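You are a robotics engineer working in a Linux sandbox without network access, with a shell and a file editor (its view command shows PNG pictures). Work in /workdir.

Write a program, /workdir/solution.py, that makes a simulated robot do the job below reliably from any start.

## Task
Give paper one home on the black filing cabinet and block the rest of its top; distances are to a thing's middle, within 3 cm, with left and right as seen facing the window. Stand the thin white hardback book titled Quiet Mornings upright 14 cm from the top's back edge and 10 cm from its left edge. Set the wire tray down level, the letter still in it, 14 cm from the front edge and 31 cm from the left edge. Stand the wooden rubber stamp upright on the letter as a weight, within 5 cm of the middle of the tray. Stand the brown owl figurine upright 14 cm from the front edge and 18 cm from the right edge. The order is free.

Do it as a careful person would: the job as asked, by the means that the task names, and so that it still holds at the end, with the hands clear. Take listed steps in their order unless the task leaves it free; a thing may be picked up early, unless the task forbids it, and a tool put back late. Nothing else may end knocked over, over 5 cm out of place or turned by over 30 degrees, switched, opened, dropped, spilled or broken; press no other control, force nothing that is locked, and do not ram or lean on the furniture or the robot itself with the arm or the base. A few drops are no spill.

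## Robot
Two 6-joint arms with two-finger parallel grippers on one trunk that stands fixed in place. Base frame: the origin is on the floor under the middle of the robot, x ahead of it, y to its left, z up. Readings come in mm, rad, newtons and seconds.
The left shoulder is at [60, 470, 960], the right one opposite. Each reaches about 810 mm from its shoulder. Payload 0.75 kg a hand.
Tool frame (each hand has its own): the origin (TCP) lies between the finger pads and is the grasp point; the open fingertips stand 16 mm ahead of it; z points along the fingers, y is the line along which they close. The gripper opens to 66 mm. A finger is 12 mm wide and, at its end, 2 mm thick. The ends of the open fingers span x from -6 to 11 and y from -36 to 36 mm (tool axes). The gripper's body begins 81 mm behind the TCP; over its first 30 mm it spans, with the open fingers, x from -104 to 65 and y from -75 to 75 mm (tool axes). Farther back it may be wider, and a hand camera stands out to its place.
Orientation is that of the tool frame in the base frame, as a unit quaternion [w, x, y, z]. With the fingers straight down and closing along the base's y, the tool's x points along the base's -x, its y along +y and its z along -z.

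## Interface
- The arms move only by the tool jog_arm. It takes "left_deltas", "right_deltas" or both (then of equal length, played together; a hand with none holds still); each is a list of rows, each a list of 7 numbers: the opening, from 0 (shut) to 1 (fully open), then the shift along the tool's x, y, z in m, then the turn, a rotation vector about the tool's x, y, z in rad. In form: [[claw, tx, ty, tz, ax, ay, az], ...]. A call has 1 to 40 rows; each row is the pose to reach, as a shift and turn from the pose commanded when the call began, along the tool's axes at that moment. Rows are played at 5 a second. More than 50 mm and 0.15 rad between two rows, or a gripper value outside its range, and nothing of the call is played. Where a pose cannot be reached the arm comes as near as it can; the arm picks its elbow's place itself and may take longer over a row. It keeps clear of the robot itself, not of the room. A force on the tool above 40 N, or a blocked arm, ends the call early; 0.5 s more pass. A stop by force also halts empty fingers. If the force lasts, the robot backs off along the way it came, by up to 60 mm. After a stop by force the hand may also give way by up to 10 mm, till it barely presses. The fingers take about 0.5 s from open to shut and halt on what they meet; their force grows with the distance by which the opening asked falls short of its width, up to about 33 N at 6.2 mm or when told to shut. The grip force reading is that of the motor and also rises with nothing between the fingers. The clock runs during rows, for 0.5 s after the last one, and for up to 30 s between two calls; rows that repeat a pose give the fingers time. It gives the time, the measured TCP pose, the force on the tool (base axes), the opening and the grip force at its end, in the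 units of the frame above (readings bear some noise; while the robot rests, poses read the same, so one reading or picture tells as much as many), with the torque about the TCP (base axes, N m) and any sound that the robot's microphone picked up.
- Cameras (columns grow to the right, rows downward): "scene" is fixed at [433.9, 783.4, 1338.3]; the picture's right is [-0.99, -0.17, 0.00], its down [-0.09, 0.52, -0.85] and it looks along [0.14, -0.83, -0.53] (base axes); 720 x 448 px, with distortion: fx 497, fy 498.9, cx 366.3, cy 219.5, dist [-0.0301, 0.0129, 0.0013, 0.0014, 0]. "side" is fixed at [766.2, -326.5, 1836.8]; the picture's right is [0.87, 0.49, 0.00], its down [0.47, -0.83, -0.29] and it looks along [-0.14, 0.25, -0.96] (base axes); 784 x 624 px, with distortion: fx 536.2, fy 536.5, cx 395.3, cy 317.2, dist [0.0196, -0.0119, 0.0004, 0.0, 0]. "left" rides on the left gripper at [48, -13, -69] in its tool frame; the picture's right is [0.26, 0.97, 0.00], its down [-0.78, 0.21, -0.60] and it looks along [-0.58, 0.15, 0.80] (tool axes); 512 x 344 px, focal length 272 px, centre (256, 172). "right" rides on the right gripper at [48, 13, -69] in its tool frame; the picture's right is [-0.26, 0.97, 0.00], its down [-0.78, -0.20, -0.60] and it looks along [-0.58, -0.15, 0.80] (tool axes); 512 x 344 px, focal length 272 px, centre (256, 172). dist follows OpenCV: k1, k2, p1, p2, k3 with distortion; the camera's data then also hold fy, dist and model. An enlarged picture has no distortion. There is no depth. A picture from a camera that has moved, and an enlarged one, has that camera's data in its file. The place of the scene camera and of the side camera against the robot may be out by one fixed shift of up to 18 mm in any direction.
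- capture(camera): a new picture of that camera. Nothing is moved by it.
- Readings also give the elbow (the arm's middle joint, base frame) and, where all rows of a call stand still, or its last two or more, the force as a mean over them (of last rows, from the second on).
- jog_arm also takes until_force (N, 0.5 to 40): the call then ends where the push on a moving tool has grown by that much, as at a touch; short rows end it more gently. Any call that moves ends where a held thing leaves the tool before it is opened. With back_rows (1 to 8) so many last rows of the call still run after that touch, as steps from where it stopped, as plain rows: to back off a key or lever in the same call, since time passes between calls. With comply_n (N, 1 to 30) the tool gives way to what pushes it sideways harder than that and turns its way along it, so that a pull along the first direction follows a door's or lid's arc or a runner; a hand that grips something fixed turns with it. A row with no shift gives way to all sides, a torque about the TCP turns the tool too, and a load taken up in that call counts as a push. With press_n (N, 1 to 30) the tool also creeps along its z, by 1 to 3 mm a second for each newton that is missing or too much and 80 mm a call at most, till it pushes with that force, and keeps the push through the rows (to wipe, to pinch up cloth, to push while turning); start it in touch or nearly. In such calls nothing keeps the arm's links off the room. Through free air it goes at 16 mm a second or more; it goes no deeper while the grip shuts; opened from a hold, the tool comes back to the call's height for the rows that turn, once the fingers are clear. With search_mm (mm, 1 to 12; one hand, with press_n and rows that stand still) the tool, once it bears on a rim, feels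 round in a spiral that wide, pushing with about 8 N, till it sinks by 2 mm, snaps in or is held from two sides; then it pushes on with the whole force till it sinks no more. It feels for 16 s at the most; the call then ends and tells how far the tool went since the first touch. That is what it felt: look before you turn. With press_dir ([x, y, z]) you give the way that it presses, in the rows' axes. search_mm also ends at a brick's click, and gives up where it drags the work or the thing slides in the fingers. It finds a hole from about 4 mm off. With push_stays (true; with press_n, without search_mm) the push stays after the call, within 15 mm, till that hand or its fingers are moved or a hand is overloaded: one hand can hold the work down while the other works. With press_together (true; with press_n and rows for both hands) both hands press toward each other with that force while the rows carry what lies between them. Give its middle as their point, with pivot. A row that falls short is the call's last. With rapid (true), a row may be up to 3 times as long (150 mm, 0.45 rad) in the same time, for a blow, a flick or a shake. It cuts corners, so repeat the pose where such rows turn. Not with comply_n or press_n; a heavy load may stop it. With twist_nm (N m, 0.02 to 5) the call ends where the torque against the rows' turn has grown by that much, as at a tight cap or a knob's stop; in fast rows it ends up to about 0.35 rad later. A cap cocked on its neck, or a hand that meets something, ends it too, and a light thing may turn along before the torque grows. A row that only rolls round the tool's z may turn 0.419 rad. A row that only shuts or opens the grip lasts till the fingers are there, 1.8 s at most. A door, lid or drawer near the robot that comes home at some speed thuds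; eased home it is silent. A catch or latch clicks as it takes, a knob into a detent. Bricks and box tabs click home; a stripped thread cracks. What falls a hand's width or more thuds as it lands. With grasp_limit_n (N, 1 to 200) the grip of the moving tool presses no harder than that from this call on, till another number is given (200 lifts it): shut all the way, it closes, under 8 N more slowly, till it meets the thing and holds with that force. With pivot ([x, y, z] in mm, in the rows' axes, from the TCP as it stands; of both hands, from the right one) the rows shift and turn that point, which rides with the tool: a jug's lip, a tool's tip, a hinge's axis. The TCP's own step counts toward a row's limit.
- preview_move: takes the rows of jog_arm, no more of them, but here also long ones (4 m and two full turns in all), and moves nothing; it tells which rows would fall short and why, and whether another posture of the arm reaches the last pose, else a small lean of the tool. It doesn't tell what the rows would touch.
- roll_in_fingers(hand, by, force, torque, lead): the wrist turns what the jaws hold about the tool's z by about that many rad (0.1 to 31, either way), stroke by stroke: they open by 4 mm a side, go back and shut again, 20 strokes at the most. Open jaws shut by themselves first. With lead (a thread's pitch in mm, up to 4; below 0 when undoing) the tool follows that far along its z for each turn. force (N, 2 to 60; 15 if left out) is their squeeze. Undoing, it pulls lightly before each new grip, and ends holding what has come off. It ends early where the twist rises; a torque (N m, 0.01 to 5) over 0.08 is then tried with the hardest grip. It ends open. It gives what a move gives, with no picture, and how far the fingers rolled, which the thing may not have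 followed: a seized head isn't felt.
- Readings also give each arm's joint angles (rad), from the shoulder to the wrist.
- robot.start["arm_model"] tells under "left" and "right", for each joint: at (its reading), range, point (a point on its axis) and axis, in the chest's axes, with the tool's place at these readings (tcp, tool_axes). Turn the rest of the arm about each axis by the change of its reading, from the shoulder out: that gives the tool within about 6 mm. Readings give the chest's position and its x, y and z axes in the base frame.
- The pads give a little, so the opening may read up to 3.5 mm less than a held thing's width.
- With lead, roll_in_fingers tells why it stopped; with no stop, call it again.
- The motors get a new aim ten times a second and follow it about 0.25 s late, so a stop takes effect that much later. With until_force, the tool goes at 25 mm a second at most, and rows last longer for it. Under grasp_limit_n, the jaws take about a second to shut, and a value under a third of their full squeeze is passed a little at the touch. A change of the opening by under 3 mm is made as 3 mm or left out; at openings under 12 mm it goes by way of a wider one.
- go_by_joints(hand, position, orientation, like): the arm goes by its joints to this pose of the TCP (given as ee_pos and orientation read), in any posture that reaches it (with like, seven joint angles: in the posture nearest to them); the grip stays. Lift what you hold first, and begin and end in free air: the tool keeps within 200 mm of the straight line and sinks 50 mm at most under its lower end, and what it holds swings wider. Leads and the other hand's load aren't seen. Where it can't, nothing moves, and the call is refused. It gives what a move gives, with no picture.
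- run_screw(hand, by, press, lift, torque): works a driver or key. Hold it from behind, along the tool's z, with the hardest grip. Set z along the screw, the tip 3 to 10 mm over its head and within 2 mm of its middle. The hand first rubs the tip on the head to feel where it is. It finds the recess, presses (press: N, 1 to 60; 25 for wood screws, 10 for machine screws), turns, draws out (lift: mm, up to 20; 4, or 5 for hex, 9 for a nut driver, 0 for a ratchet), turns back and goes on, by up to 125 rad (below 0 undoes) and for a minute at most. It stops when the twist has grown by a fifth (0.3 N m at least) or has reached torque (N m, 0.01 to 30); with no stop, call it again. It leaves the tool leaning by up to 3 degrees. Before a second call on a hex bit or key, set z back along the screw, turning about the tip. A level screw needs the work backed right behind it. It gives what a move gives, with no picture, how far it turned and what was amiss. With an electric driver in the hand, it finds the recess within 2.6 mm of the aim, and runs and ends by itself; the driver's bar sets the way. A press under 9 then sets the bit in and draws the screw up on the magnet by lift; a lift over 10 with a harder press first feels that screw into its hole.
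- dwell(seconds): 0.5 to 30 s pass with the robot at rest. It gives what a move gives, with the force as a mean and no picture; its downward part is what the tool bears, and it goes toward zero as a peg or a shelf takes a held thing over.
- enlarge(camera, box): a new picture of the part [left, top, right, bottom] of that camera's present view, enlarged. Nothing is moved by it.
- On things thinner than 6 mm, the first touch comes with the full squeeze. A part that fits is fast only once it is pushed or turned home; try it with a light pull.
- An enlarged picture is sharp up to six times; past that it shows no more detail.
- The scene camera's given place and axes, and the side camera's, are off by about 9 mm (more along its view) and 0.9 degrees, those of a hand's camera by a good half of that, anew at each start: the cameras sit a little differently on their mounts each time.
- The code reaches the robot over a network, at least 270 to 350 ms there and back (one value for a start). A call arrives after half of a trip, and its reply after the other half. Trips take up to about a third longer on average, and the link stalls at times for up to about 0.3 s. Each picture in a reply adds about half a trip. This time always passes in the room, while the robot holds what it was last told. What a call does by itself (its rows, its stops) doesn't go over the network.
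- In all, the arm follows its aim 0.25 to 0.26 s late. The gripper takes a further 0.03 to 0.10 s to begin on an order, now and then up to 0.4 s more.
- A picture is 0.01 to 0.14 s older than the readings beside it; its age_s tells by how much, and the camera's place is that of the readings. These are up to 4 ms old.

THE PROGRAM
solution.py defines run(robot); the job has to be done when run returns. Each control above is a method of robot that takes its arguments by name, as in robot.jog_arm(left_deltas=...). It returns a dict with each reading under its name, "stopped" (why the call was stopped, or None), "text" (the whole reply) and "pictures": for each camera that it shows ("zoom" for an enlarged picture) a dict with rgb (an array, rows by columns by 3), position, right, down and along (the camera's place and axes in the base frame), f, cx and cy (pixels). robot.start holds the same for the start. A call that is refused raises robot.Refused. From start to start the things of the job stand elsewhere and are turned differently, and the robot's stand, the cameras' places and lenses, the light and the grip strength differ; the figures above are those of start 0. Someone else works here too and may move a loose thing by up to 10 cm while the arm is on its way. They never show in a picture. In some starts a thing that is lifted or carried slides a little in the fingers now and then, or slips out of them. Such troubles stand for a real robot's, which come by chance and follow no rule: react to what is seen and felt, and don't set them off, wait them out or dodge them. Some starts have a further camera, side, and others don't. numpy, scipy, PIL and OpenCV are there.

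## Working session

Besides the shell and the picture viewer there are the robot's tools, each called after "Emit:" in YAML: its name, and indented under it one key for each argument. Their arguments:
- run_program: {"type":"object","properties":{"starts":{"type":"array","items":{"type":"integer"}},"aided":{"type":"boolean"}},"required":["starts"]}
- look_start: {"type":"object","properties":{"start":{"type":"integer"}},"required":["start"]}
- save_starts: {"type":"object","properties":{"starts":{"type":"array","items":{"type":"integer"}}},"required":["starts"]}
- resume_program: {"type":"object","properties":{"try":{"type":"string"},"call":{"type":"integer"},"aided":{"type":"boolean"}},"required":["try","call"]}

Start 0 reads:
t: 0.0
left_ee_pos: [329.5, 129.7, 1007.9]
left_orientation: [-0.003, 0.0, 1.0, 0.005]
left_wrist_force: [0.0, 0.4, -0.7]
left_torque: [-0.01, -0.02, 0.03]
left_opening: 66.1
left_grasp_force: 0.0
left_joint angles: [0.901, 0.271, 0.0, 1.386, 0.0, 1.497, 0.901]
left_elbow: [145.0, 362.1, 1232.9]
right_ee_pos: [356.1, -219.9, 1072.6]
right_orientation: [-0.004, 0.0, 1.0, -0.004]
right_wrist_force: [0.6, -1.0, -0.2]
right_torque: [0.02, -0.04, 0.03]
right_opening: 66.1
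right_grasp_force: 0.2
right_joint angles: [0.702, 0.105, 0.0, 1.398, 0.0, 1.649, 0.7]
right_elbow: [128.9, -412.2, 1252.0]
chest position: [0.2, 0.0, 959.9]
chest axes: [[1.0, -0.0002, 0.0], [0.0002, 1.0, 0.0], [0.0, 0.0, 1.0]]
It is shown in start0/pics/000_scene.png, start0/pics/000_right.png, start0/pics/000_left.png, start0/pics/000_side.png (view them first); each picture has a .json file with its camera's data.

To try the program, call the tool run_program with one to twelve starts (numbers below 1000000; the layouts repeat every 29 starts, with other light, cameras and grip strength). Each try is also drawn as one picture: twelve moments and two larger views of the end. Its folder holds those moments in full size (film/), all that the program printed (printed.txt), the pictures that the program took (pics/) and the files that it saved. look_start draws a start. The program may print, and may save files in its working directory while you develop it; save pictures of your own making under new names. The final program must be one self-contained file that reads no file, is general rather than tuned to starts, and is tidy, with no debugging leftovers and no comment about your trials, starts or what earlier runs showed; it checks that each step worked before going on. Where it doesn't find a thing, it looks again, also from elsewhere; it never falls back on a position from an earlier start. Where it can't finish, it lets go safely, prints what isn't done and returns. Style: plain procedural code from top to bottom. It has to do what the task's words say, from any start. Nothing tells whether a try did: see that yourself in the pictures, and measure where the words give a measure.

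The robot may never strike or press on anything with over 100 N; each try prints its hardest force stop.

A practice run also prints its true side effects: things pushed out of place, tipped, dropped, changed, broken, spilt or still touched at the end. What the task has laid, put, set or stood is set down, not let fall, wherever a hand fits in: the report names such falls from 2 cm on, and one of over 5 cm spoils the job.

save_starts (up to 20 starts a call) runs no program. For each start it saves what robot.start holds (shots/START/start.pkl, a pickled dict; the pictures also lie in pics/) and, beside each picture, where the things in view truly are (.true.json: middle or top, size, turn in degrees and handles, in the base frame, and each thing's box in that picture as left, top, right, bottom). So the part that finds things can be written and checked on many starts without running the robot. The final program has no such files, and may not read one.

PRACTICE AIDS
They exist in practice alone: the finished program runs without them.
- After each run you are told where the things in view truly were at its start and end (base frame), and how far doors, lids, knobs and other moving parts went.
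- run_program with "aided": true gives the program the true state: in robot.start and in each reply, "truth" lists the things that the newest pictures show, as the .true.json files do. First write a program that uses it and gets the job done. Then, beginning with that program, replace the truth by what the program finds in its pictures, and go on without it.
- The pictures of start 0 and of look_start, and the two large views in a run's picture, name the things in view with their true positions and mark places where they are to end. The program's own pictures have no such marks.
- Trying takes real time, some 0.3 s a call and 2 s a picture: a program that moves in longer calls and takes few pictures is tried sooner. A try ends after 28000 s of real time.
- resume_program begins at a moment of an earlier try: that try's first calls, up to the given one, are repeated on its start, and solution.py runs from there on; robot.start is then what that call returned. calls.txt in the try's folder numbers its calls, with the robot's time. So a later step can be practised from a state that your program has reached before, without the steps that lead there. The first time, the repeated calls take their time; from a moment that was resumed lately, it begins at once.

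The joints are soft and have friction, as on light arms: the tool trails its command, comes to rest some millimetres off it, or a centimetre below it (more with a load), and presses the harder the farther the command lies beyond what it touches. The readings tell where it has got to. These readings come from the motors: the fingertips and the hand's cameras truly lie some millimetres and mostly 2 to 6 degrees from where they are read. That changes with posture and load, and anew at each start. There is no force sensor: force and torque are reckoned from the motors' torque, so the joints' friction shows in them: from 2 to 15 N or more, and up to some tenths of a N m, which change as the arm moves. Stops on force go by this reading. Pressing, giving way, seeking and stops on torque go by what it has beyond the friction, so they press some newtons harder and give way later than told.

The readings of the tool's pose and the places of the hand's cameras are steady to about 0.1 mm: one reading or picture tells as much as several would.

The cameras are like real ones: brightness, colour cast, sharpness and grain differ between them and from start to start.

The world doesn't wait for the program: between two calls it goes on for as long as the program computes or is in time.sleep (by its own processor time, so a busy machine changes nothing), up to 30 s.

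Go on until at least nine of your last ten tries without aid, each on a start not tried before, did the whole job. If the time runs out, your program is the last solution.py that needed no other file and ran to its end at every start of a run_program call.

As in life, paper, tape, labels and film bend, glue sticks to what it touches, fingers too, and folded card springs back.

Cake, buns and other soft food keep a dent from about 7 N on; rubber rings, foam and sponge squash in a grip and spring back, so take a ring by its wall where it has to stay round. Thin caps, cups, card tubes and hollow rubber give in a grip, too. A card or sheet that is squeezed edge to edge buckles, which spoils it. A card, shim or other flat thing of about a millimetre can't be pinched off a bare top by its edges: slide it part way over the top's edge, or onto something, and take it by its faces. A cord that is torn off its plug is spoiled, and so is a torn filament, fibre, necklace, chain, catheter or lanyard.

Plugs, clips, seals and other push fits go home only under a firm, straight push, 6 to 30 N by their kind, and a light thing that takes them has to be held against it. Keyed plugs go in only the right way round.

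```bash
cd /workdir; ls -laR . | head -60; cat start0/pics/*.json; nproc; free -g; python3 -c "import numpy, scipy, cv2, PIL; print(numpy.__version__, scipy.__version__, cv2.__version__, PIL.__version__)"; pip list 2>/dev/null
```

```text
.:
total 16
drwxr-xr-x  4 agent agent 4096 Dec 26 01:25 .
drwxr-xr-x 22 root  root  4096 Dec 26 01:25 ..
drwxr-xr-x  2 agent agent 4096 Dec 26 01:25 pics
drwxr-xr-x  3 agent agent 4096 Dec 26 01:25 start0

./pics:
total 8
drwxr-xr-x 2 agent agent 4096 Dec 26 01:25 .
drwxr-xr-x 4 agent agent 4096 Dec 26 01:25 ..

./start0:
total 12
drwxr-xr-x 3 agent agent 4096 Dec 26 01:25 .
drwxr-xr-x 4 agent agent 4096 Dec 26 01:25 ..
drwxr-xr-x 2 agent agent 4096 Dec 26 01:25 pics

./start0/pics:
total 1636
drwxr-xr-x 2 agent agent   4096 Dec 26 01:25 .
drwxr-xr-x 3 agent agent   4096 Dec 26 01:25 ..
-rw-r--r-- 1 agent agent    195 Jan  1  1970 000_left.json
-rw-r--r-- 1 agent agent 279708 Jan  1  1970 000_left.png
-rw-r--r-- 1 agent agent    198 Jan  1  1970 000_right.json
-rw-r--r-- 1 agent agent 275728 Jan  1  1970 000_right.png
-rw-r--r-- 1 agent agent    273 Jan  1  1970 000_scene.json
-rw-r--r-- 1 agent agent 462338 Jan  1  1970 000_scene.png
-rw-r--r-- 1 agent agent    271 Jan  1  1970 000_side.json
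-rw-r--r-- 1 agent agent 626671 Jan  1  1970 000_side.png
{"position": [283.0, 115.5, 1077.3], "right": [-0.2557, 0.9667, 0.0121], "down": [0.7793, 0.1988, 0.5942], "along": [0.572, 0.1614, -0.8042], "f": 272.5, "cx": 256.0, "cy": 172.0, "age_s": 0.035}{"position": [308.1, -206.6, 1142.9], "right": [0.2552, 0.9669, -0.0079], "down": [0.7806, -0.2013, 0.5918], "along": [0.5705, -0.1571, -0.806], "f": 272.5, "cx": 256.0, "cy": 172.0, "age_s": 0.021}{"position": [433.9, 783.4, 1338.3], "right": [-0.9853, -0.1711, 0.0], "down": [-0.091, 0.5241, -0.8468], "along": [0.1449, -0.8343, -0.532], "f": 497.0, "cx": 366.3, "cy": 219.5, "fy": 498.9, "dist": [-0.0301, 0.0129, 0.0013, 0.0014, 0], "model": "radial", "age_s": 0.119}{"position": [766.2, -326.5, 1836.8], "right": [0.8693, 0.4943, 0.0], "down": [0.4731, -0.8321, -0.2896], "along": [-0.1431, 0.2517, -0.9572], "f": 536.2, "cx": 395.3, "cy": 317.2, "fy": 536.5, "dist": [0.0196, -0.0119, 0.0004, 0.0, 0], "model": "radial", "age_s": 0.118}2
               total        used        free      shared  buff/cache   available
Mem:               3           0           3           0           0           3
Swap:              0           0           0
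2.3.5 1.16.1 4.12.0 12.3.0
```

View /workdir/start0/pics/000_scene.png

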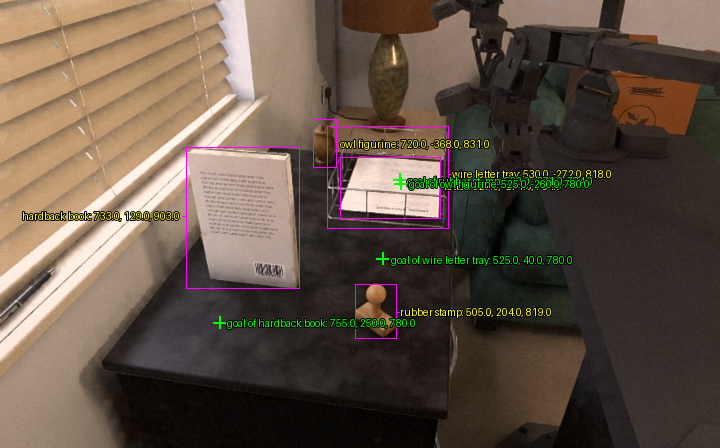

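View /workdir/start0/pics/000_side.png

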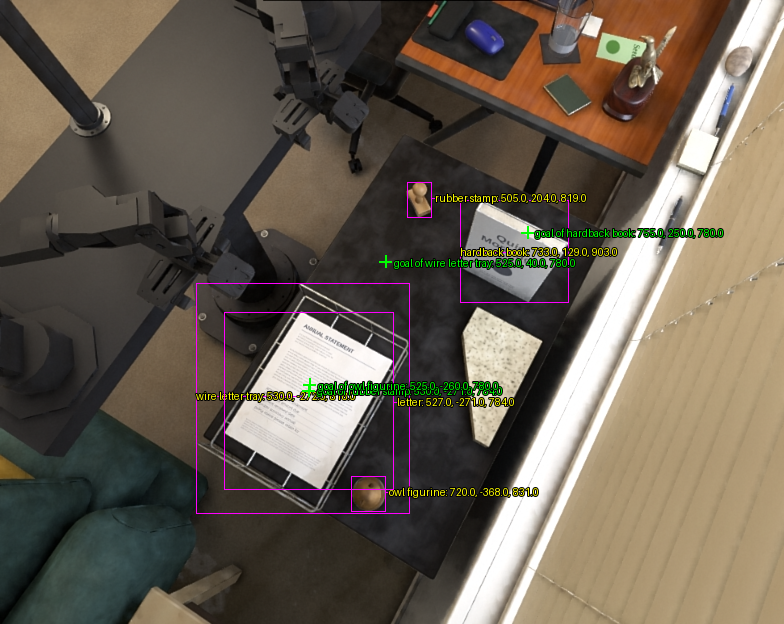

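View /workdir/start0/pics/000_left.png

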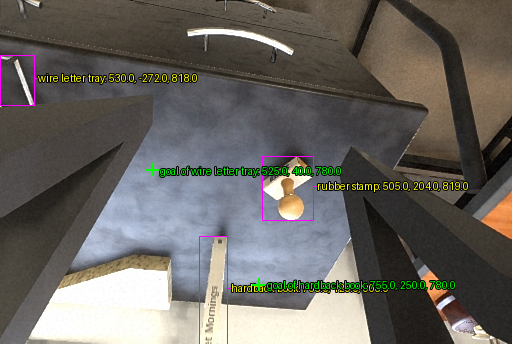

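View /workdir/start0/pics/000_right.png

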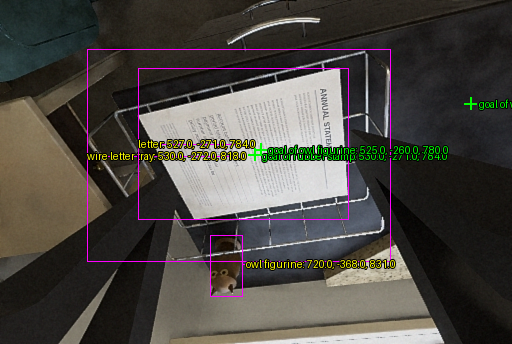

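Emit:
save_starts:
  starts: [0,1,2,3,4,5,6,7,8,9,10,11,12,13,14,15,16,17,18,19]

```text
shots/0: start.pkl, pics/000_scene.true.json, pics/000_right.true.json, pics/000_left.true.json, pics/000_side.true.json
shots/1: start.pkl, pics/000_scene.true.json, pics/000_right.true.json, pics/000_left.true.json, pics/000_side.true.json
shots/2: start.pkl, pics/000_scene.true.json, pics/000_right.true.json, pics/000_left.true.json, pics/000_side.true.json
shots/3: start.pkl, pics/000_scene.true.json, pics/000_right.true.json, pics/000_left.true.json, pics/000_side.true.json
shots/4: start.pkl, pics/000_scene.true.json, pics/000_right.true.json, pics/000_left.true.json, pics/000_side.true.json
shots/5: start.pkl, pics/000_scene.true.json, pics/000_right.true.json, pics/000_left.true.json, pics/000_side.true.json
shots/6: start.pkl, pics/000_scene.true.json, pics/000_right.true.json, pics/000_left.true.json, pics/000_side.true.json
shots/7: start.pkl, pics/000_scene.true.json, pics/000_right.true.json, pics/000_left.true.json, pics/000_side.true.json
shots/8: start.pkl, pics/000_scene.true.json, pics/000_right.true.json, pics/000_left.true.json, pics/000_side.true.json
shots/9: start.pkl, pics/000_scene.true.json, pics/000_right.true.json, pics/000_left.true.json, pics/000_side.true.json
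shots/10: start.pkl, pics/000_scene.true.json, pics/000_right.true.json, pics/000_left.true.json, pics/000_side.true.json
shots/11: start.pkl, pics/000_scene.true.json, pics/000_right.true.json, pics/000_left.true.json, pics/000_side.true.json
shots/12: start.pkl, pics/000_scene.true.json, pics/000_right.true.json, pics/000_left.true.json, pics/000_side.true.json
shots/13: start.pkl, pics/000_scene.true.json, pics/000_right.true.json, pics/000_left.true.json, pics/000_side.true.json
shots/14: start.pkl, pics/000_scene.true.json, pics/000_right.true.json, pics/000_left.true.json, pics/000_side.true.json
shots/15: start.pkl, pics/000_scene.true.json, pics/000_right.true.json, pics/000_left.true.json, pics/000_side.true.json
shots/16: start.pkl, pics/000_scene.true.json, pics/000_right.true.json, pics/000_left.true.json, pics/000_side.true.json
shots/17: start.pkl, pics/000_scene.true.json, pics/000_right.true.json, pics/000_left.true.json, pics/000_side.true.json
shots/18: start.pkl, pics/000_scene.true.json, pics/000_right.true.json, pics/000_left.true.json, pics/000_side.true.json
shots/19: start.pkl, pics/000_scene.true.json, pics/000_right.true.json, pics/000_left.true.json, pics/000_side.true.json
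```

```bash
cd /workdir; ls shots/0 shots/0/pics shots/1/pics; cat shots/0/pics/000_scene.true.json; echo; cat shots/0/pics/000_side.true.json; echo; python3 -c "
import pickle
s=pickle.load(open('shots/0/start.pkl','rb'))
for k,v in s.items():
    if k=='pictures':
        for c,p in v.items(): print(c,{a:(b if a!='rgb' else b.shape) for a,b in p.items()})
    else: print(k,':',v)
"
```

```text
shots/0:
pics
start.pkl

shots/0/pics:
000_left.json
000_left.png
000_left.true.json
000_right.json
000_right.png
000_right.true.json
000_scene.json
000_scene.png
000_scene.true.json
000_side.json
000_side.png
000_side.true.json

shots/1/pics:
000_left.json
000_left.png
000_left.true.json
000_right.json
000_right.png
000_right.true.json
000_scene.json
000_scene.png
000_scene.true.json
000_side.json
000_side.png
000_side.true.json
{"time_s": 0.0, "things": [{"name": "hardback book", "centre": [733.0, 129.0, 903.0], "size": [22.0, 160.0, 246.0], "yaw": -90.0, "tilt": 0, "foot_top_z": [780.0, 1026.0], "box": [186, 147, 299, 288]}, {"name": "filing cabinet top", "top": [640.0, -45.0, 780.0], "size": [760.0, 480.0], "yaw": -90.0}, {"name": "wire letter tray", "centre": [530.0, -272.0, 818.0], "size": [350.0, 251.0, 78.0], "yaw": -89.0, "tilt": 0, "foot_top_z": [779.0, 858.0], "box": [327, 126, 448, 228]}, {"name": "rubber stamp", "centre": [505.0, 204.0, 819.0], "size": [62.0, 30.0, 78.0], "yaw": -36.0, "tilt": 0, "foot_top_z": [780.0, 858.0], "handles": [[505.0, 204.0, 843.0]], "box": [355, 284, 396, 338]}, {"name": "wire letter tray", "top": [530.0, -271.0, 784.0], "size": [333.0, 233.0], "yaw": -89.0}, {"name": "owl figurine", "centre": [720.0, -368.0, 831.0], "size": [60.0, 60.0, 102.0], "yaw": -86.0, "tilt": 0, "foot_top_z": [780.0, 882.0], "box": [313, 119, 336, 167]}, {"name":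 "letter", "centre": [527.0, -271.0, 784.0], "corners": [[637.0, -409.0, 784.0], [632.0, -130.0, 785.0], [417.0, -134.0, 784.0], [421.0, -413.0, 784.0]], "top_z": 785.0, "own_corners": [[421.0, -413.0, 784.0], [637.0, -409.0, 784.0], [632.0, -130.0, 785.0], [417.0, -134.0, 784.0]], "lies_open": 1.0, "box": [340, 157, 440, 218]}]}
{"time_s": 0.0, "things": [{"name": "hardback book", "centre": [733.0, 129.0, 903.0], "size": [22.0, 160.0, 246.0], "yaw": -90.0, "tilt": 0, "foot_top_z": [780.0, 1026.0], "box": [460, 200, 568, 302]}, {"name": "filing cabinet top", "top": [640.0, -45.0, 780.0], "size": [760.0, 480.0], "yaw": -90.0}, {"name": "wire letter tray", "centre": [530.0, -272.0, 818.0], "size": [350.0, 251.0, 78.0], "yaw": -89.0, "tilt": 0, "foot_top_z": [779.0, 858.0], "box": [196, 283, 409, 513]}, {"name": "rubber stamp", "centre": [505.0, 204.0, 819.0], "size": [62.0, 30.0, 78.0], "yaw": -36.0, "tilt": 0, "foot_top_z": [780.0, 858.0], "handles": [[505.0, 204.0, 843.0]], "box": [407, 182, 431, 217]}, {"name": "wire letter tray", "top": [530.0, -271.0, 784.0], "size": [333.0, 233.0], "yaw": -89.0}, {"name": "owl figurine", "centre": [720.0, -368.0, 831.0], "size": [60.0, 60.0, 102.0], "yaw": -86.0, "tilt": 0, "foot_top_z": [780.0, 882.0], "box": [351, 476, 385, 511]}, {"name": "letter", "centre": [527.0, -271.0, 784.0], "corners": [[637.0, -409.0, 784.0], [632.0, -130.0, 785.0], [417.0, -134.0, 784.0], [421.0, -413.0, 784.0]], "top_z": 785.0, "own_corners": [[421.0, -413.0, 784.0], [637.0, -409.0, 784.0], [632.0, -130.0, 785.0], [417.0, -134.0, 784.0]], "lies_open": 1.0, "box": [224, 312, 393, 489]}]}
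stopped : None
text : t: 0.0
left_ee_pos: [329.5, 129.7, 1007.9]
left_orientation: [-0.003, 0.0, 1.0, 0.005]
left_wrist_force: [0.0, 0.4, -0.7]
left_torque: [-0.01, -0.02, 0.03]
left_opening: 66.1
left_grasp_force: 0.0
left_joint angles: [0.901, 0.271, 0.0, 1.386, 0.0, 1.497, 0.901]
left_elbow: [145.0, 362.1, 1232.9]
right_ee_pos: [356.1, -219.9, 1072.6]
right_orientation: [-0.004, 0.0, 1.0, -0.004]
right_wrist_force: [0.6, -1.0, -0.2]
right_torque: [0.02, -0.04, 0.03]
right_opening: 66.1
right_grasp_force: 0.2
right_joint angles: [0.702, 0.105, 0.0, 1.398, 0.0, 1.649, 0.7]
right_elbow: [128.9, -412.2, 1252.0]
chest position: [0.2, 0.0, 959.9]
chest axes: [[1.0, -0.0002, 0.0], [0.0002, 1.0, 0.0], [0.0, 0.0, 1.0]]
t : 0.0
left_ee_pos : [329.5, 129.7, 1007.9]
left_orientation : [-0.003, 0.0, 1.0, 0.005]
left_wrist_force : [0.0, 0.4, -0.7]
left_torque : [-0.01, -0.02, 0.03]
left_opening : 66.1
left_grasp_force : 0.0
left_joint angles : [0.901, 0.271, 0.0, 1.386, 0.0, 1.497, 0.901]
left_elbow : [145.0, 362.1, 1232.9]
right_ee_pos : [356.1, -219.9, 1072.6]
right_orientation : [-0.004, 0.0, 1.0, -0.004]
right_wrist_force : [0.6, -1.0, -0.2]
right_torque : [0.02, -0.04, 0.03]
right_opening : 66.1
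right_grasp_force : 0.2
right_joint angles : [0.702, 0.105, 0.0, 1.398, 0.0, 1.649, 0.7]
right_elbow : [128.9, -412.2, 1252.0]
chest position : [0.2, 0.0, 959.9]
chest axes : [[1.0, -0.0002, 0.0], [0.0002, 1.0, 0.0], [0.0, 0.0, 1.0]]
scene {'position': array([ 433.9,  783.4, 1338.3]), 'right': array([-0.9853, -0.1711,  0.    ]), 'down': array([-0.091 ,  0.5241, -0.8468]), 'along': array([ 0.1449, -0.8343, -0.532 ]), 'f': 497.0, 'cx': 366.3, 'cy': 219.5, 'fy': 498.9, 'dist': array([-0.0301,  0.0129,  0.0013,  0.0014,  0.    ]), 'model': 'radial', 'age_s': 0.119, 'rgb': (448, 720, 3)}
right {'position': array([ 308.1, -206.6, 1142.9]), 'right': array([ 0.2552,  0.9669, -0.0079]), 'down': array([ 0.7806, -0.2013,  0.5918]), 'along': array([ 0.5705, -0.1571, -0.806 ]), 'f': 272.5, 'cx': 256.0, 'cy': 172.0, 'age_s': 0.021, 'rgb': (344, 512, 3)}
left {'position': array([ 283. ,  115.5, 1077.3]), 'right': array([-0.2557,  0.9667,  0.0121]), 'down': array([0.7793, 0.1988, 0.5942]), 'along': array([ 0.572 ,  0.1614, -0.8042]), 'f': 272.5, 'cx': 256.0, 'cy': 172.0, 'age_s': 0.035, 'rgb': (344, 512, 3)}
side {'position': array([ 766.2, -326.5, 1836.8]), 'right': array([0.8693, 0.4943, 0.    ]), 'down': array([ 0.4731, -0.8321, -0.2896]), 'along': array([-0.1431,  0.2517, -0.9572]), 'f': 536.2, 'cx': 395.3, 'cy': 317.2, 'fy': 536.5, 'dist': array([ 0.0196, -0.0119,  0.0004,  0.    ,  0.    ]), 'model': 'radial', 'age_s': 0.118, 'rgb': (624, 784, 3)}
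arm_model : {'left': {'at': [0.90094, 0.27018, 0.0, 1.38597, -0.00052, 1.49732, 0.90024], 'range': [[-3.05433, 3.05433], [-1.81514, 1.22173], [0.0, 0.0], [0.03491, 3.10669], [-3.05433, 3.05433], [-1.8326, 2.19911], [-3.05433, 3.05433]], 'point': [[60.0, 470.0, -48.0], [60.0, 470.0, 0.0], [60.0, 470.0, 0.0], [145.3, 362.3, 273.2], [269.1, 206.0, 256.2], [330.9, 127.9, 247.6], [330.2, 129.0, 142.9]], 'axis': [[0.0, 0.0, -1.0], [0.7839, 0.6209, 0.0], [0.0, 0.0, 0.0], [0.7839, 0.6209, 0.0], [-0.6186, 0.781, 0.0853], [0.7839, 0.6208, 0.0006], [0.007, -0.0098, 0.9999]], 'slides': [False, False, False, False, False, False, False], 'tcp': [329.6, 129.9, 47.9], 'tool_axes': [[-1.0, -0.0001, 0.0062], [0.0, 1.0, 0.0098], [-0.0062, 0.0098, -0.9999]]}, 'right': {'at': [0.70127, 0.10472, 0.0, 1.39836, 0.00052, 1.64986, 0.69935], 'range': [[-3.05433, 3.05433], [-1.81514, 1.22173], [0.0, 0.0], [0.03491, 3.10669], [-3.05433, 3.05433], [-1.8326, 2.19911], [-3.05433, 3.05433]], 'point': [[60.0, -470.0, -48.1], [60.0, -470.0, 0.0], [60.0, -470.0, 0.0], [129.2, -411.6, 292.1], [281.7, -282.8, 305.7], [357.9, -218.5, 312.5], [357.0, -219.2, 207.7]], 'axis': [[0.0, 0.0, 1.0], [-0.6451, 0.7641, 0.0], [0.0, 0.0, 0.0], [-0.6451, 0.7641, 0.0], [0.7623, 0.6437, 0.0678], [-0.6452, 0.764, 0.0004], [-0.0089, -0.0069, -0.9999]], 'slides': [False, False, False, False, False, False, False], 'tcp': [356.2, -219.9, 112.7], 'tool_axes': [[-1.0, -0.001, 0.0081], [-0.0011, 1.0, -0.0069], [-0.0081, -0.0069, -0.9999]]}}
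```

Emit:
save_starts:
  starts: [20,21,22,23,24,25,26,27,28,29,30,31,32,33,34,35,36,37,38,39]

```text
shots/20: start.pkl, pics/000_scene.true.json, pics/000_right.true.json, pics/000_left.true.json, pics/000_side.true.json
shots/21: start.pkl, pics/000_scene.true.json, pics/000_right.true.json, pics/000_left.true.json, pics/000_side.true.json
shots/22: start.pkl, pics/000_scene.true.json, pics/000_right.true.json, pics/000_left.true.json, pics/000_side.true.json
shots/23: start.pkl, pics/000_scene.true.json, pics/000_right.true.json, pics/000_left.true.json, pics/000_side.true.json
shots/24: start.pkl, pics/000_scene.true.json, pics/000_right.true.json, pics/000_left.true.json, pics/000_side.true.json
shots/25: start.pkl, pics/000_scene.true.json, pics/000_right.true.json, pics/000_left.true.json, pics/000_side.true.json
shots/26: start.pkl, pics/000_scene.true.json, pics/000_right.true.json, pics/000_left.true.json, pics/000_side.true.json
shots/27: start.pkl, pics/000_scene.true.json, pics/000_right.true.json, pics/000_left.true.json, pics/000_side.true.json
shots/28: start.pkl, pics/000_scene.true.json, pics/000_right.true.json, pics/000_left.true.json, pics/000_side.true.json
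shots/29: start.pkl, pics/000_scene.true.json, pics/000_right.true.json, pics/000_left.true.json, pics/000_side.true.json
shots/30: start.pkl, pics/000_scene.true.json, pics/000_right.true.json, pics/000_left.true.json, pics/000_side.true.json
shots/31: start.pkl, pics/000_scene.true.json, pics/000_right.true.json, pics/000_left.true.json, pics/000_side.true.json
shots/32: start.pkl, pics/000_scene.true.json, pics/000_right.true.json, pics/000_left.true.json, pics/000_side.true.json
shots/33: start.pkl, pics/000_scene.true.json, pics/000_right.true.json, pics/000_left.true.json, pics/000_side.true.json
shots/34: start.pkl, pics/000_scene.true.json, pics/000_right.true.json, pics/000_left.true.json, pics/000_side.true.json
shots/35: start.pkl, pics/000_scene.true.json, pics/000_right.true.json, pics/000_left.true.json, pics/000_side.true.json
shots/36: start.pkl, pics/000_scene.true.json, pics/000_right.true.json, pics/000_left.true.json, pics/000_side.true.json
shots/37: start.pkl, pics/000_scene.true.json, pics/000_right.true.json, pics/000_left.true.json, pics/000_side.true.json
shots/38: start.pkl, pics/000_scene.true.json, pics/000_right.true.json, pics/000_left.true.json, pics/000_side.true.json
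shots/39: start.pkl, pics/000_scene.true.json, pics/000_right.true.json, pics/000_left.true.json, pics/000_side.true.json
```

```bash
cd /workdir; cat > summ.py <<'E'
import json,glob,pickle,os,sys
for s in sorted(int(x) for x in os.listdir('shots')):
    T={}
    for f in glob.glob(f'shots/{s}/pics/*.true.json'):
        for t in json.load(open(f))['things']:
            T[t['name']+('_t' if 'top' in t else '')]=t
    st=pickle.load(open(f'shots/{s}/start.pkl','rb'))
    def d(n):
        t=T.get(n)
        if not t: return n+' none'
        return f"{[int(x) for x in t.get('centre',t.get('top'))]} {int(t.get('yaw',0))} {[int(x) for x in t.get('size',[])]}".replace(', ',',')
    print(s,'side' if 'side' in st['pictures'] else '----','C',d('filing cabinet top_t'),'B',d('hardback book'),'T',d('wire letter tray'),'S',d('rubber stamp'),'O',d('owl figurine'), [k for k in T if k not in ('filing cabinet top_t','hardback book','wire letter tray','wire letter tray_t','rubber stamp','owl figurine','letter')])
E
python3 summ.py
```

```text
0 side C [640,-45,780] -90 [760,480] B [733,129,903] -90 [22,160,246] T [530,-272,818] -89 [350,251,78] S [505,204,819] -36 [62,30,78] O [720,-368,831] -86 [60,60,102] []
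1 side C [590,5,780] -90 [760,480] B [683,179,903] -90 [22,160,246] T [462,-238,818] -89 [350,251,78] S [535,300,819] 37 [62,30,78] O [737,-193,831] 87 [60,60,102] ['mouse wheel', 'computer mouse', 'mouse mat', 'stylus', 'small eraser', 'memory stick', 'drinking glass', 'pad plus key', 'pad minus key']
2 side C [590,-45,780] -90 [760,480] B [683,129,903] -90 [22,160,246] T [481,-116,818] -89 [350,251,78] S [359,293,819] -111 [62,30,78] O [783,-346,831] -18 [60,60,102] []
3 side C [590,5,780] -90 [760,480] B [683,179,903] -90 [22,160,246] T [429,-252,818] -89 [350,251,78] S [569,338,819] 130 [62,30,78] O [783,-222,831] 69 [60,60,102] []
4 side C [590,5,780] -90 [760,480] B [683,179,903] -90 [22,160,246] T [451,-260,818] -89 [350,251,78] S [575,292,819] -143 [62,30,78] O [769,-286,831] -43 [60,60,102] ['mouse wheel', 'computer mouse', 'mouse mat', 'memory stick', 'drinking glass', 'pad plus key', 'pad minus key', 'pad star key', 'coaster', 'pad equals key']
5 side C [590,5,780] -90 [760,480] B [683,179,903] -90 [22,160,246] T [448,-189,818] -89 [350,251,78] S [406,359,819] 139 [62,30,78] O [752,-298,831] 177 [60,60,102] ['mouse wheel', 'computer mouse', 'mouse mat', 'stylus', 'small eraser', 'memory stick', 'drinking glass', 'pad plus key', 'pad minus key']
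6 side C [590,5,780] -90 [760,480] B [683,179,903] -90 [22,160,246] T [476,-151,818] -89 [350,251,78] S [378,352,819] -71 [62,30,78] O [751,-339,831] 27 [60,60,102] ['mouse wheel', 'computer mouse', 'mouse mat', 'stylus', 'small eraser', 'memory stick', 'drinking glass', 'pad plus key', 'pad minus key', 'pad star key']
7 side C [590,-45,780] -90 [760,480] B [683,129,903] -90 [22,160,246] T [448,-124,818] -89 [350,251,78] S [493,284,819] 152 [62,30,78] O [649,-275,831] -136 [60,60,102] ['mouse wheel', 'computer mouse', 'mouse mat', 'stylus', 'memory stick', 'small eraser', 'pad plus key', 'pad minus key', 'drinking glass']
8 side C [590,5,780] -90 [760,480] B [683,179,903] -90 [22,160,246] T [464,-186,818] -89 [350,251,78] S [595,349,819] 98 [62,30,78] O [726,-307,831] 20 [60,60,102] []
9 side C [590,-45,780] -90 [760,480] B [683,129,903] -90 [22,160,246] T [438,-303,818] -89 [350,251,78] S [427,329,819] 9 [62,30,78] O [776,-290,831] 136 [60,60,102] ['mouse wheel', 'computer mouse', 'mouse mat', 'stylus', 'small eraser', 'memory stick', 'drinking glass', 'pad plus key', 'pad minus key', 'pad star key']
10 side C [640,-45,780] -90 [760,480] B [733,129,903] -90 [22,160,246] T [497,-167,818] -89 [350,251,78] S [442,277,819] -6 [62,30,78] O [782,-268,831] 15 [60,60,102] []
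11 side C [590,5,780] -90 [760,480] B [683,179,903] -90 [22,160,246] T [477,-257,818] -89 [350,251,78] S [535,302,819] -106 [62,30,78] O [690,-326,831] 15 [60,60,102] []
12 side C [590,-95,780] -90 [760,480] B [683,79,903] -90 [22,160,246] T [445,-245,818] -89 [350,251,78] S [514,162,819] 92 [62,30,78] O [791,-320,831] -15 [60,60,102] ['mouse wheel', 'computer mouse', 'mouse mat', 'pad plus key', 'pad minus key', 'drinking glass', 'pad star key', 'pad slash key', 'pad equals key', 'pad three key']
13 side C [640,5,780] -90 [760,480] B [733,179,903] -90 [22,160,246] T [528,-261,818] -89 [350,251,78] S [438,308,819] -126 [62,30,78] O [779,-221,831] -8 [60,60,102] []
14 side C [640,-45,780] -90 [760,480] B [733,129,903] -90 [22,160,246] T [528,-121,818] -89 [350,251,78] S [437,310,819] 0 [62,30,78] O [718,-341,831] 43 [60,60,102] []
15 side C [590,-45,780] -90 [760,480] B [683,129,903] -90 [22,160,246] T [457,-129,818] -89 [350,251,78] S [446,227,819] 58 [62,30,78] O [790,-384,831] 113 [60,60,102] ['drinking glass', 'computer mouse', 'pad star key', 'pad slash key', 'pad minus key', 'pad plus key', 'power key', 'pad six key', 'pad nine key', 'pad three key']
16 side C [590,-45,780] -90 [760,480] B [683,129,903] -90 [22,160,246] T [448,-301,818] -89 [350,251,78] S [365,279,819] 95 [62,30,78] O [801,-284,831] 143 [60,60,102] []
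17 side C [640,5,780] -90 [760,480] B [733,179,903] -90 [22,160,246] T [520,-167,818] -89 [350,251,78] S [487,348,819] -106 [62,30,78] O [714,-278,831] -140 [60,60,102] []
18 side C [590,5,780] -90 [760,480] B [683,179,903] -90 [22,160,246] T [425,-235,818] -89 [350,251,78] S [595,360,819] -100 [62,30,78] O [692,-330,831] -166 [60,60,102] ['mouse wheel', 'computer mouse', 'mouse mat', 'stylus', 'small eraser', 'memory stick', 'drinking glass', 'pad plus key', 'pad minus key', 'pad star key']
19 side C [590,-45,780] -90 [760,480] B [683,129,903] -90 [22,160,246] T [485,-222,818] -89 [350,251,78] S [383,329,819] -160 [62,30,78] O [764,-391,831] 135 [60,60,102] ['drinking glass', 'mouse wheel', 'computer mouse', 'pad slash key', 'pad star key', 'pad minus key', 'power key', 'pad plus key', 'pad nine key', 'pad six key']
20 side C [590,5,780] -90 [760,480] B [683,179,903] -90 [22,160,246] T [447,-59,818] -89 [350,251,78] S [419,239,819] 165 [62,30,78] O [663,-191,831] 168 [60,60,102] []
21 side C [590,5,780] -90 [760,480] B [683,179,903] -90 [22,160,246] T [475,-103,818] -89 [350,251,78] S [385,314,819] -140 [62,30,78] O [678,-312,831] -93 [60,60,102] []
22 side C [590,5,780] -90 [760,480] B [683,179,903] -90 [22,160,246] T [440,-192,818] -89 [350,251,78] S [432,387,819] -178 [62,30,78] O [763,-300,831] -38 [60,60,102] ['mouse wheel', 'computer mouse', 'mouse mat', 'stylus', 'small eraser', 'memory stick', 'drinking glass', 'pad plus key', 'pad minus key']
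23 side C [590,5,780] -90 [760,480] B [683,179,903] -90 [22,160,246] T [451,-265,818] -89 [350,251,78] S [373,366,819] 25 [62,30,78] O [647,-235,831] -100 [60,60,102] ['mouse wheel', 'computer mouse', 'mouse mat', 'stylus', 'small eraser', 'memory stick', 'drinking glass', 'pad plus key', 'pad minus key', 'pad star key']
24 side C [590,-45,780] -90 [760,480] B [683,129,903] -90 [22,160,246] T [441,-314,818] -89 [350,251,78] S [547,265,819] -133 [62,30,78] O [741,-280,831] 97 [60,60,102] ['mouse wheel', 'computer mouse', 'mouse mat', 'stylus', 'small eraser', 'memory stick', 'drinking glass', 'pad plus key', 'pad minus key']
25 side C [640,-45,780] -90 [760,480] B [733,129,903] -90 [22,160,246] T [494,-136,818] -89 [350,251,78] S [591,219,819] 95 [62,30,78] O [735,-365,831] 0 [60,60,102] ['mouse mat', 'computer mouse', 'mouse wheel', 'stylus', 'small eraser', 'memory stick', 'pad plus key', 'pad minus key', 'pad equals key']
26 side C [590,-95,780] -90 [760,480] B [683,79,903] -90 [22,160,246] T [485,-265,818] -89 [350,251,78] S [371,237,819] 35 [62,30,78] O [807,-362,831] -164 [60,60,102] []
27 side C [590,5,780] -90 [760,480] B [683,179,903] -90 [22,160,246] T [457,-191,818] -89 [350,251,78] S [453,309,819] 39 [62,30,78] O [748,-196,831] -157 [60,60,102] ['mouse wheel', 'computer mouse', 'mouse mat', 'memory stick', 'drinking glass', 'pad plus key', 'pad minus key', 'pad star key', 'pad equals key', 'pad slash key']
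28 side C [590,-45,780] -90 [760,480] B [683,129,903] -90 [22,160,246] T [482,-199,818] -89 [350,251,78] S [464,293,819] 27 [62,30,78] O [770,-317,831] 58 [60,60,102] []
29 side C [640,-45,780] -90 [760,480] B [733,129,903] -90 [22,160,246] T [530,-272,818] -89 [350,251,78] S [505,204,819] -36 [62,30,78] O [720,-368,831] -86 [60,60,102] []
30 side C [590,5,780] -90 [760,480] B [683,179,903] -90 [22,160,246] T [462,-238,818] -89 [350,251,78] S [535,300,819] 37 [62,30,78] O [737,-193,831] 87 [60,60,102] ['mouse wheel', 'computer mouse', 'mouse mat', 'stylus', 'small eraser', 'memory stick', 'drinking glass', 'pad plus key', 'pad minus key', 'pad star key']
31 side C [590,-45,780] -90 [760,480] B [683,129,903] -90 [22,160,246] T [481,-116,818] -89 [350,251,78] S [359,293,819] -111 [62,30,78] O [783,-346,831] -18 [60,60,102] []
32 side C [590,5,780] -90 [760,480] B [683,179,903] -90 [22,160,246] T [429,-252,818] -89 [350,251,78] S [569,338,819] 130 [62,30,78] O [783,-222,831] 69 [60,60,102] ['mouse wheel', 'computer mouse', 'mouse mat', 'stylus', 'memory stick', 'drinking glass', 'pad plus key', 'pad minus key', 'pad star key']
33 side C [590,5,780] -90 [760,480] B [683,179,903] -90 [22,160,246] T [451,-260,818] -89 [350,251,78] S [575,292,819] -143 [62,30,78] O [769,-286,831] -43 [60,60,102] ['mouse wheel', 'computer mouse', 'mouse mat', 'stylus', 'small eraser', 'memory stick', 'drinking glass', 'pad plus key', 'pad minus key']
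34 side C [590,5,780] -90 [760,480] B [683,179,903] -90 [22,160,246] T [448,-189,818] -89 [350,251,78] S [406,359,819] 139 [62,30,78] O [752,-298,831] 177 [60,60,102] []
35 side C [590,5,780] -90 [760,480] B [683,179,903] -90 [22,160,246] T [476,-151,818] -89 [350,251,78] S [378,352,819] -71 [62,30,78] O [751,-339,831] 27 [60,60,102] ['mouse wheel', 'computer mouse', 'mouse mat', 'stylus', 'small eraser', 'memory stick', 'drinking glass', 'pad plus key', 'pad minus key']
36 side C [590,-45,780] -90 [760,480] B [683,129,903] -90 [22,160,246] T [448,-124,818] -89 [350,251,78] S [493,284,819] 152 [62,30,78] O [649,-275,831] -136 [60,60,102] ['mouse wheel', 'computer mouse', 'mouse mat', 'stylus', 'memory stick', 'pad plus key', 'pad minus key', 'drinking glass', 'pad star key']
37 side C [590,5,780] -90 [760,480] B [683,179,903] -90 [22,160,246] T [464,-186,818] -89 [350,251,78] S [595,349,819] 98 [62,30,78] O [726,-307,831] 20 [60,60,102] ['mouse wheel', 'computer mouse', 'mouse mat', 'stylus', 'small eraser', 'memory stick', 'drinking glass', 'pad plus key', 'pad minus key']
38 side C [590,-45,780] -90 [760,480] B [683,129,903] -90 [22,160,246] T [438,-303,818] -89 [350,251,78] S [427,329,819] 9 [62,30,78] O [776,-290,831] 136 [60,60,102] ['mouse wheel', 'computer mouse', 'mouse mat', 'stylus', 'small eraser', 'memory stick', 'drinking glass', 'pad plus key', 'pad minus key', 'pad star key']
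39 side C [640,-45,780] -90 [760,480] B [733,129,903] -90 [22,160,246] T [497,-167,818] -89 [350,251,78] S [442,277,819] -6 [62,30,78] O [782,-268,831] 15 [60,60,102] []
```

```bash
cd /workdir; mkdir -p view; cat > mont.py <<'E'
import sys,cv2,numpy as np
def mont(files,cols,w,out,labels=None):
    ims=[]
    for i,f in enumerate(files):
        im=cv2.imread(f) if isinstance(f,str) else f
        if im is None: im=np.zeros((100,160,3),np.uint8)
        h=int(im.shape[0]*w/im.shape[1]); im=cv2.resize(im,(w,h),interpolation=cv2.INTER_AREA if w<im.shape[1] else cv2.INTER_CUBIC)
        cv2.putText(im,labels[i] if labels else (f[-30:] if isinstance(f,str) else str(i)),(3,14),0,0.45,(0,255,255),1)
        ims.append(im)
    H=max(i.shape[0] for i in ims)
    ims=[np.pad(i,((0,H-i.shape[0]),(0,0),(0,0))) for i in ims]
    while len(ims)%cols: ims.append(np.zeros_like(ims[0]))
    cv2.imwrite(out,np.vstack([np.hstack(ims[i:i+cols]) for i in range(0,len(ims),cols)]))
if __name__=='__main__':
    mont(sys.argv[4:],int(sys.argv[2]),int(sys.argv[3]),sys.argv[1])
E
python3 mont.py view/a.png 4 480 $(for i in $(seq 0 15); do echo shots/$i/pics/000_scene.png; done)
python3 mont.py view/b.png 4 480 $(for i in $(seq 0 11); do echo shots/$i/pics/000_side.png; done)
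python3 - <<'E'
import pickle
for s in range(40):
    st=pickle.load(open(f'shots/{s}/start.pkl','rb'))
    P=st['pictures']
    print(s,[ (c,P[c]['position'].round().tolist(),round(P[c]['f']),P[c]['rgb'].shape[:2]) for c in ('scene','side')],st['left_ee_pos'],st['right_ee_pos'])
E
```

```text
0 [('scene', [434.0, 783.0, 1338.0], 497, (448, 720)), ('side', [766.0, -326.0, 1837.0], 536, (624, 784))] [329.5, 129.7, 1007.9] [356.1, -219.9, 1072.6]
1 [('scene', [-398.0, 1152.0, 1340.0], 591, (448, 720)), ('side', [603.0, 294.0, 2012.0], 839, (624, 784))] [327.7, 717.7, 1061.4] [330.8, -126.1, 1008.2]
2 [('scene', [290.0, 801.0, 1301.0], 518, (448, 720)), ('side', [692.0, -290.0, 1858.0], 556, (624, 784))] [269.8, 107.3, 1074.0] [308.4, -174.7, 1086.2]
3 [('scene', [88.0, 804.0, 1100.0], 538, (448, 720)), ('side', [650.0, -325.0, 1838.0], 535, (624, 784))] [316.4, 158.6, 1035.8] [333.3, -119.0, 1007.3]
4 [('scene', [762.0, 1069.0, 1358.0], 591, (448, 720)), ('side', [508.0, 33.0, 2006.0], 738, (624, 784))] [334.1, 707.7, 996.0] [274.1, -95.8, 1076.0]
5 [('scene', [619.0, -822.0, 1371.0], 439, (448, 720)), ('side', [701.0, 413.0, 2000.0], 594, (624, 784))] [325.1, 721.8, 1082.9] [274.9, -92.4, 1060.1]
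6 [('scene', [45.0, 1486.0, 1181.0], 591, (448, 720)), ('side', [480.0, 370.0, 2016.0], 790, (624, 784))] [322.2, 721.3, 1016.8] [315.1, -162.1, 1069.9]
7 [('scene', [420.0, 1143.0, 1411.0], 591, (448, 720)), ('side', [719.0, 32.0, 2038.0], 473, (624, 784))] [331.4, 712.8, 1042.0] [320.4, -150.5, 1044.0]
8 [('scene', [-84.0, 1048.0, 1432.0], 591, (448, 720)), ('side', [764.0, -258.0, 1839.0], 569, (624, 784))] [310.5, 171.8, 1108.0] [331.3, -125.8, 1034.3]
9 [('scene', [739.0, 1107.0, 1237.0], 591, (448, 720)), ('side', [445.0, -318.0, 1942.0], 620, (624, 784))] [347.6, 690.9, 996.4] [298.5, -190.8, 1108.7]
10 [('scene', [405.0, 821.0, 1317.0], 526, (448, 720)), ('side', [599.0, -297.0, 1880.0], 550, (624, 784))] [323.8, 144.0, 1029.7] [365.7, -203.1, 1049.5]
11 [('scene', [187.0, 791.0, 1217.0], 492, (448, 720)), ('side', [518.0, -393.0, 1807.0], 553, (624, 784))] [323.4, 144.6, 1008.0] [330.2, -126.5, 1008.1]
12 [('scene', [-48.0, 993.0, 1295.0], 591, (448, 720)), ('side', [178.0, 259.0, 2006.0], 827, (624, 784))] [359.9, 673.6, 994.8] [289.7, -203.6, 1120.9]
13 [('scene', [344.0, 849.0, 1109.0], 506, (448, 720)), ('side', [624.0, -319.0, 1834.0], 550, (624, 784))] [325.3, 140.2, 1048.6] [329.0, -130.8, 1007.6]
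14 [('scene', [161.0, 763.0, 1205.0], 532, (448, 720)), ('side', [561.0, -306.0, 1869.0], 598, (624, 784))] [377.8, 179.2, 1008.4] [312.4, -166.6, 1075.7]
15 [('scene', [-244.0, -534.0, 1378.0], 557, (448, 720)), ('side', [712.0, -10.0, 2054.0], 795, (624, 784))] [419.2, 768.4, 986.6] [316.2, -160.3, 1085.1]
16 [('scene', [194.0, 773.0, 1153.0], 512, (448, 720)), ('side', [621.0, -364.0, 1838.0], 519, (624, 784))] [327.9, 132.3, 1038.6] [321.7, -147.5, 1008.0]
17 [('scene', [139.0, 827.0, 1108.0], 555, (448, 720)), ('side', [705.0, -321.0, 1840.0], 535, (624, 784))] [322.7, 146.8, 1034.5] [261.8, -124.3, 1080.2]
18 [('scene', [206.0, -1190.0, 1312.0], 591, (448, 720)), ('side', [703.0, -68.0, 1992.0], 508, (624, 784))] [331.0, 712.4, 1031.4] [263.9, -120.2, 1094.9]
19 [('scene', [-134.0, 1030.0, 1163.0], 591, (448, 720)), ('side', [585.0, -190.0, 2014.0], 540, (624, 784))] [426.0, 760.2, 987.0] [328.0, -133.0, 1008.5]
20 [('scene', [196.0, 851.0, 1253.0], 538, (448, 720)), ('side', [613.0, -310.0, 1855.0], 545, (624, 784))] [374.0, 187.5, 1007.8] [275.2, -92.0, 1070.2]
21 [('scene', [433.0, 886.0, 1279.0], 540, (448, 720)), ('side', [570.0, -213.0, 1880.0], 520, (624, 784))] [314.9, 163.5, 1065.1] [260.3, -127.3, 1077.4]
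22 [('scene', [-392.0, 1168.0, 1458.0], 591, (448, 720)), ('side', [651.0, 489.0, 1990.0], 842, (624, 784))] [321.7, 720.4, 995.1] [335.1, -113.5, 1007.8]
23 [('scene', [629.0, 1774.0, 1697.0], 591, (448, 720)), ('side', [728.0, -386.0, 2246.0], 782, (624, 784))] [328.1, 714.1, 994.9] [331.3, -124.2, 1052.5]
24 [('scene', [-2.0, 995.0, 1193.0], 591, (448, 720)), ('side', [755.0, 283.0, 1980.0], 564, (624, 784))] [350.2, 686.8, 995.3] [365.5, -203.6, 1038.3]
25 [('scene', [-454.0, -758.0, 1460.0], 591, (448, 720)), ('side', [358.0, 98.0, 2038.0], 842, (624, 784))] [339.4, 703.2, 1048.1] [370.1, -194.4, 1035.5]
26 [('scene', [694.0, 1130.0, 1319.0], 591, (448, 720)), ('side', [607.0, -160.0, 1896.0], 618, (624, 784))] [342.1, 92.0, 1007.0] [294.6, -196.2, 1100.3]
27 [('scene', [268.0, -811.0, 1326.0], 528, (448, 720)), ('side', [369.0, 341.0, 2020.0], 764, (624, 784))] [320.3, 721.7, 994.8] [276.5, -86.1, 1057.9]
28 [('scene', [294.0, -902.0, 1272.0], 591, (448, 720)), ('side', [683.0, -334.0, 1847.0], 551, (624, 784))] [325.6, 139.0, 1007.6] [302.4, -184.8, 1082.4]
29 [('scene', [211.0, 788.0, 1137.0], 534, (448, 720)), ('side', [483.0, 48.0, 1890.0], 686, (624, 784))] [328.6, 132.6, 1007.9] [263.8, -120.7, 1073.6]
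30 [('scene', [526.0, -834.0, 1352.0], 452, (448, 720)), ('side', [632.0, -136.0, 1980.0], 592, (624, 784))] [328.2, 718.3, 1081.6] [275.8, -90.3, 1066.3]
31 [('scene', [74.0, 739.0, 1217.0], 530, (448, 720)), ('side', [777.0, -307.0, 1834.0], 569, (624, 784))] [336.0, 112.1, 1006.9] [365.8, -202.4, 1050.6]
32 [('scene', [407.0, -881.0, 1217.0], 501, (448, 720)), ('side', [569.0, 271.0, 2016.0], 770, (624, 784))] [329.1, 717.3, 1078.0] [321.7, -147.4, 1029.6]
33 [('scene', [67.0, -792.0, 1155.0], 591, (448, 720)), ('side', [671.0, -384.0, 2253.0], 814, (624, 784))] [336.2, 709.2, 1073.3] [365.1, -203.8, 1038.9]
34 [('scene', [114.0, 854.0, 1126.0], 564, (448, 720)), ('side', [698.0, -289.0, 1850.0], 556, (624, 784))] [324.4, 141.2, 1008.6] [333.4, -118.7, 1051.0]
35 [('scene', [720.0, 1146.0, 1353.0], 591, (448, 720)), ('side', [601.0, -241.0, 1952.0], 544, (624, 784))] [321.7, 720.9, 996.0] [335.1, -113.8, 1007.4]
36 [('scene', [486.0, -888.0, 1335.0], 490, (448, 720)), ('side', [555.0, -8.0, 2052.0], 794, (624, 784))] [331.3, 712.7, 1042.4] [332.2, -122.9, 1007.1]
37 [('scene', [230.0, -1136.0, 1450.0], 591, (448, 720)), ('side', [650.0, 298.0, 2026.0], 789, (624, 784))] [324.9, 719.4, 1040.1] [327.6, -135.0, 1007.7]
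38 [('scene', [749.0, -905.0, 1212.0], 463, (448, 720)), ('side', [793.0, 144.0, 1992.0], 582, (624, 784))] [347.9, 691.4, 1017.5] [326.0, -137.8, 1054.3]
39 [('scene', [336.0, 818.0, 1287.0], 533, (448, 720)), ('side', [550.0, -299.0, 1879.0], 612, (624, 784))] [337.5, 108.1, 1007.9] [370.3, -194.2, 1008.2]
```

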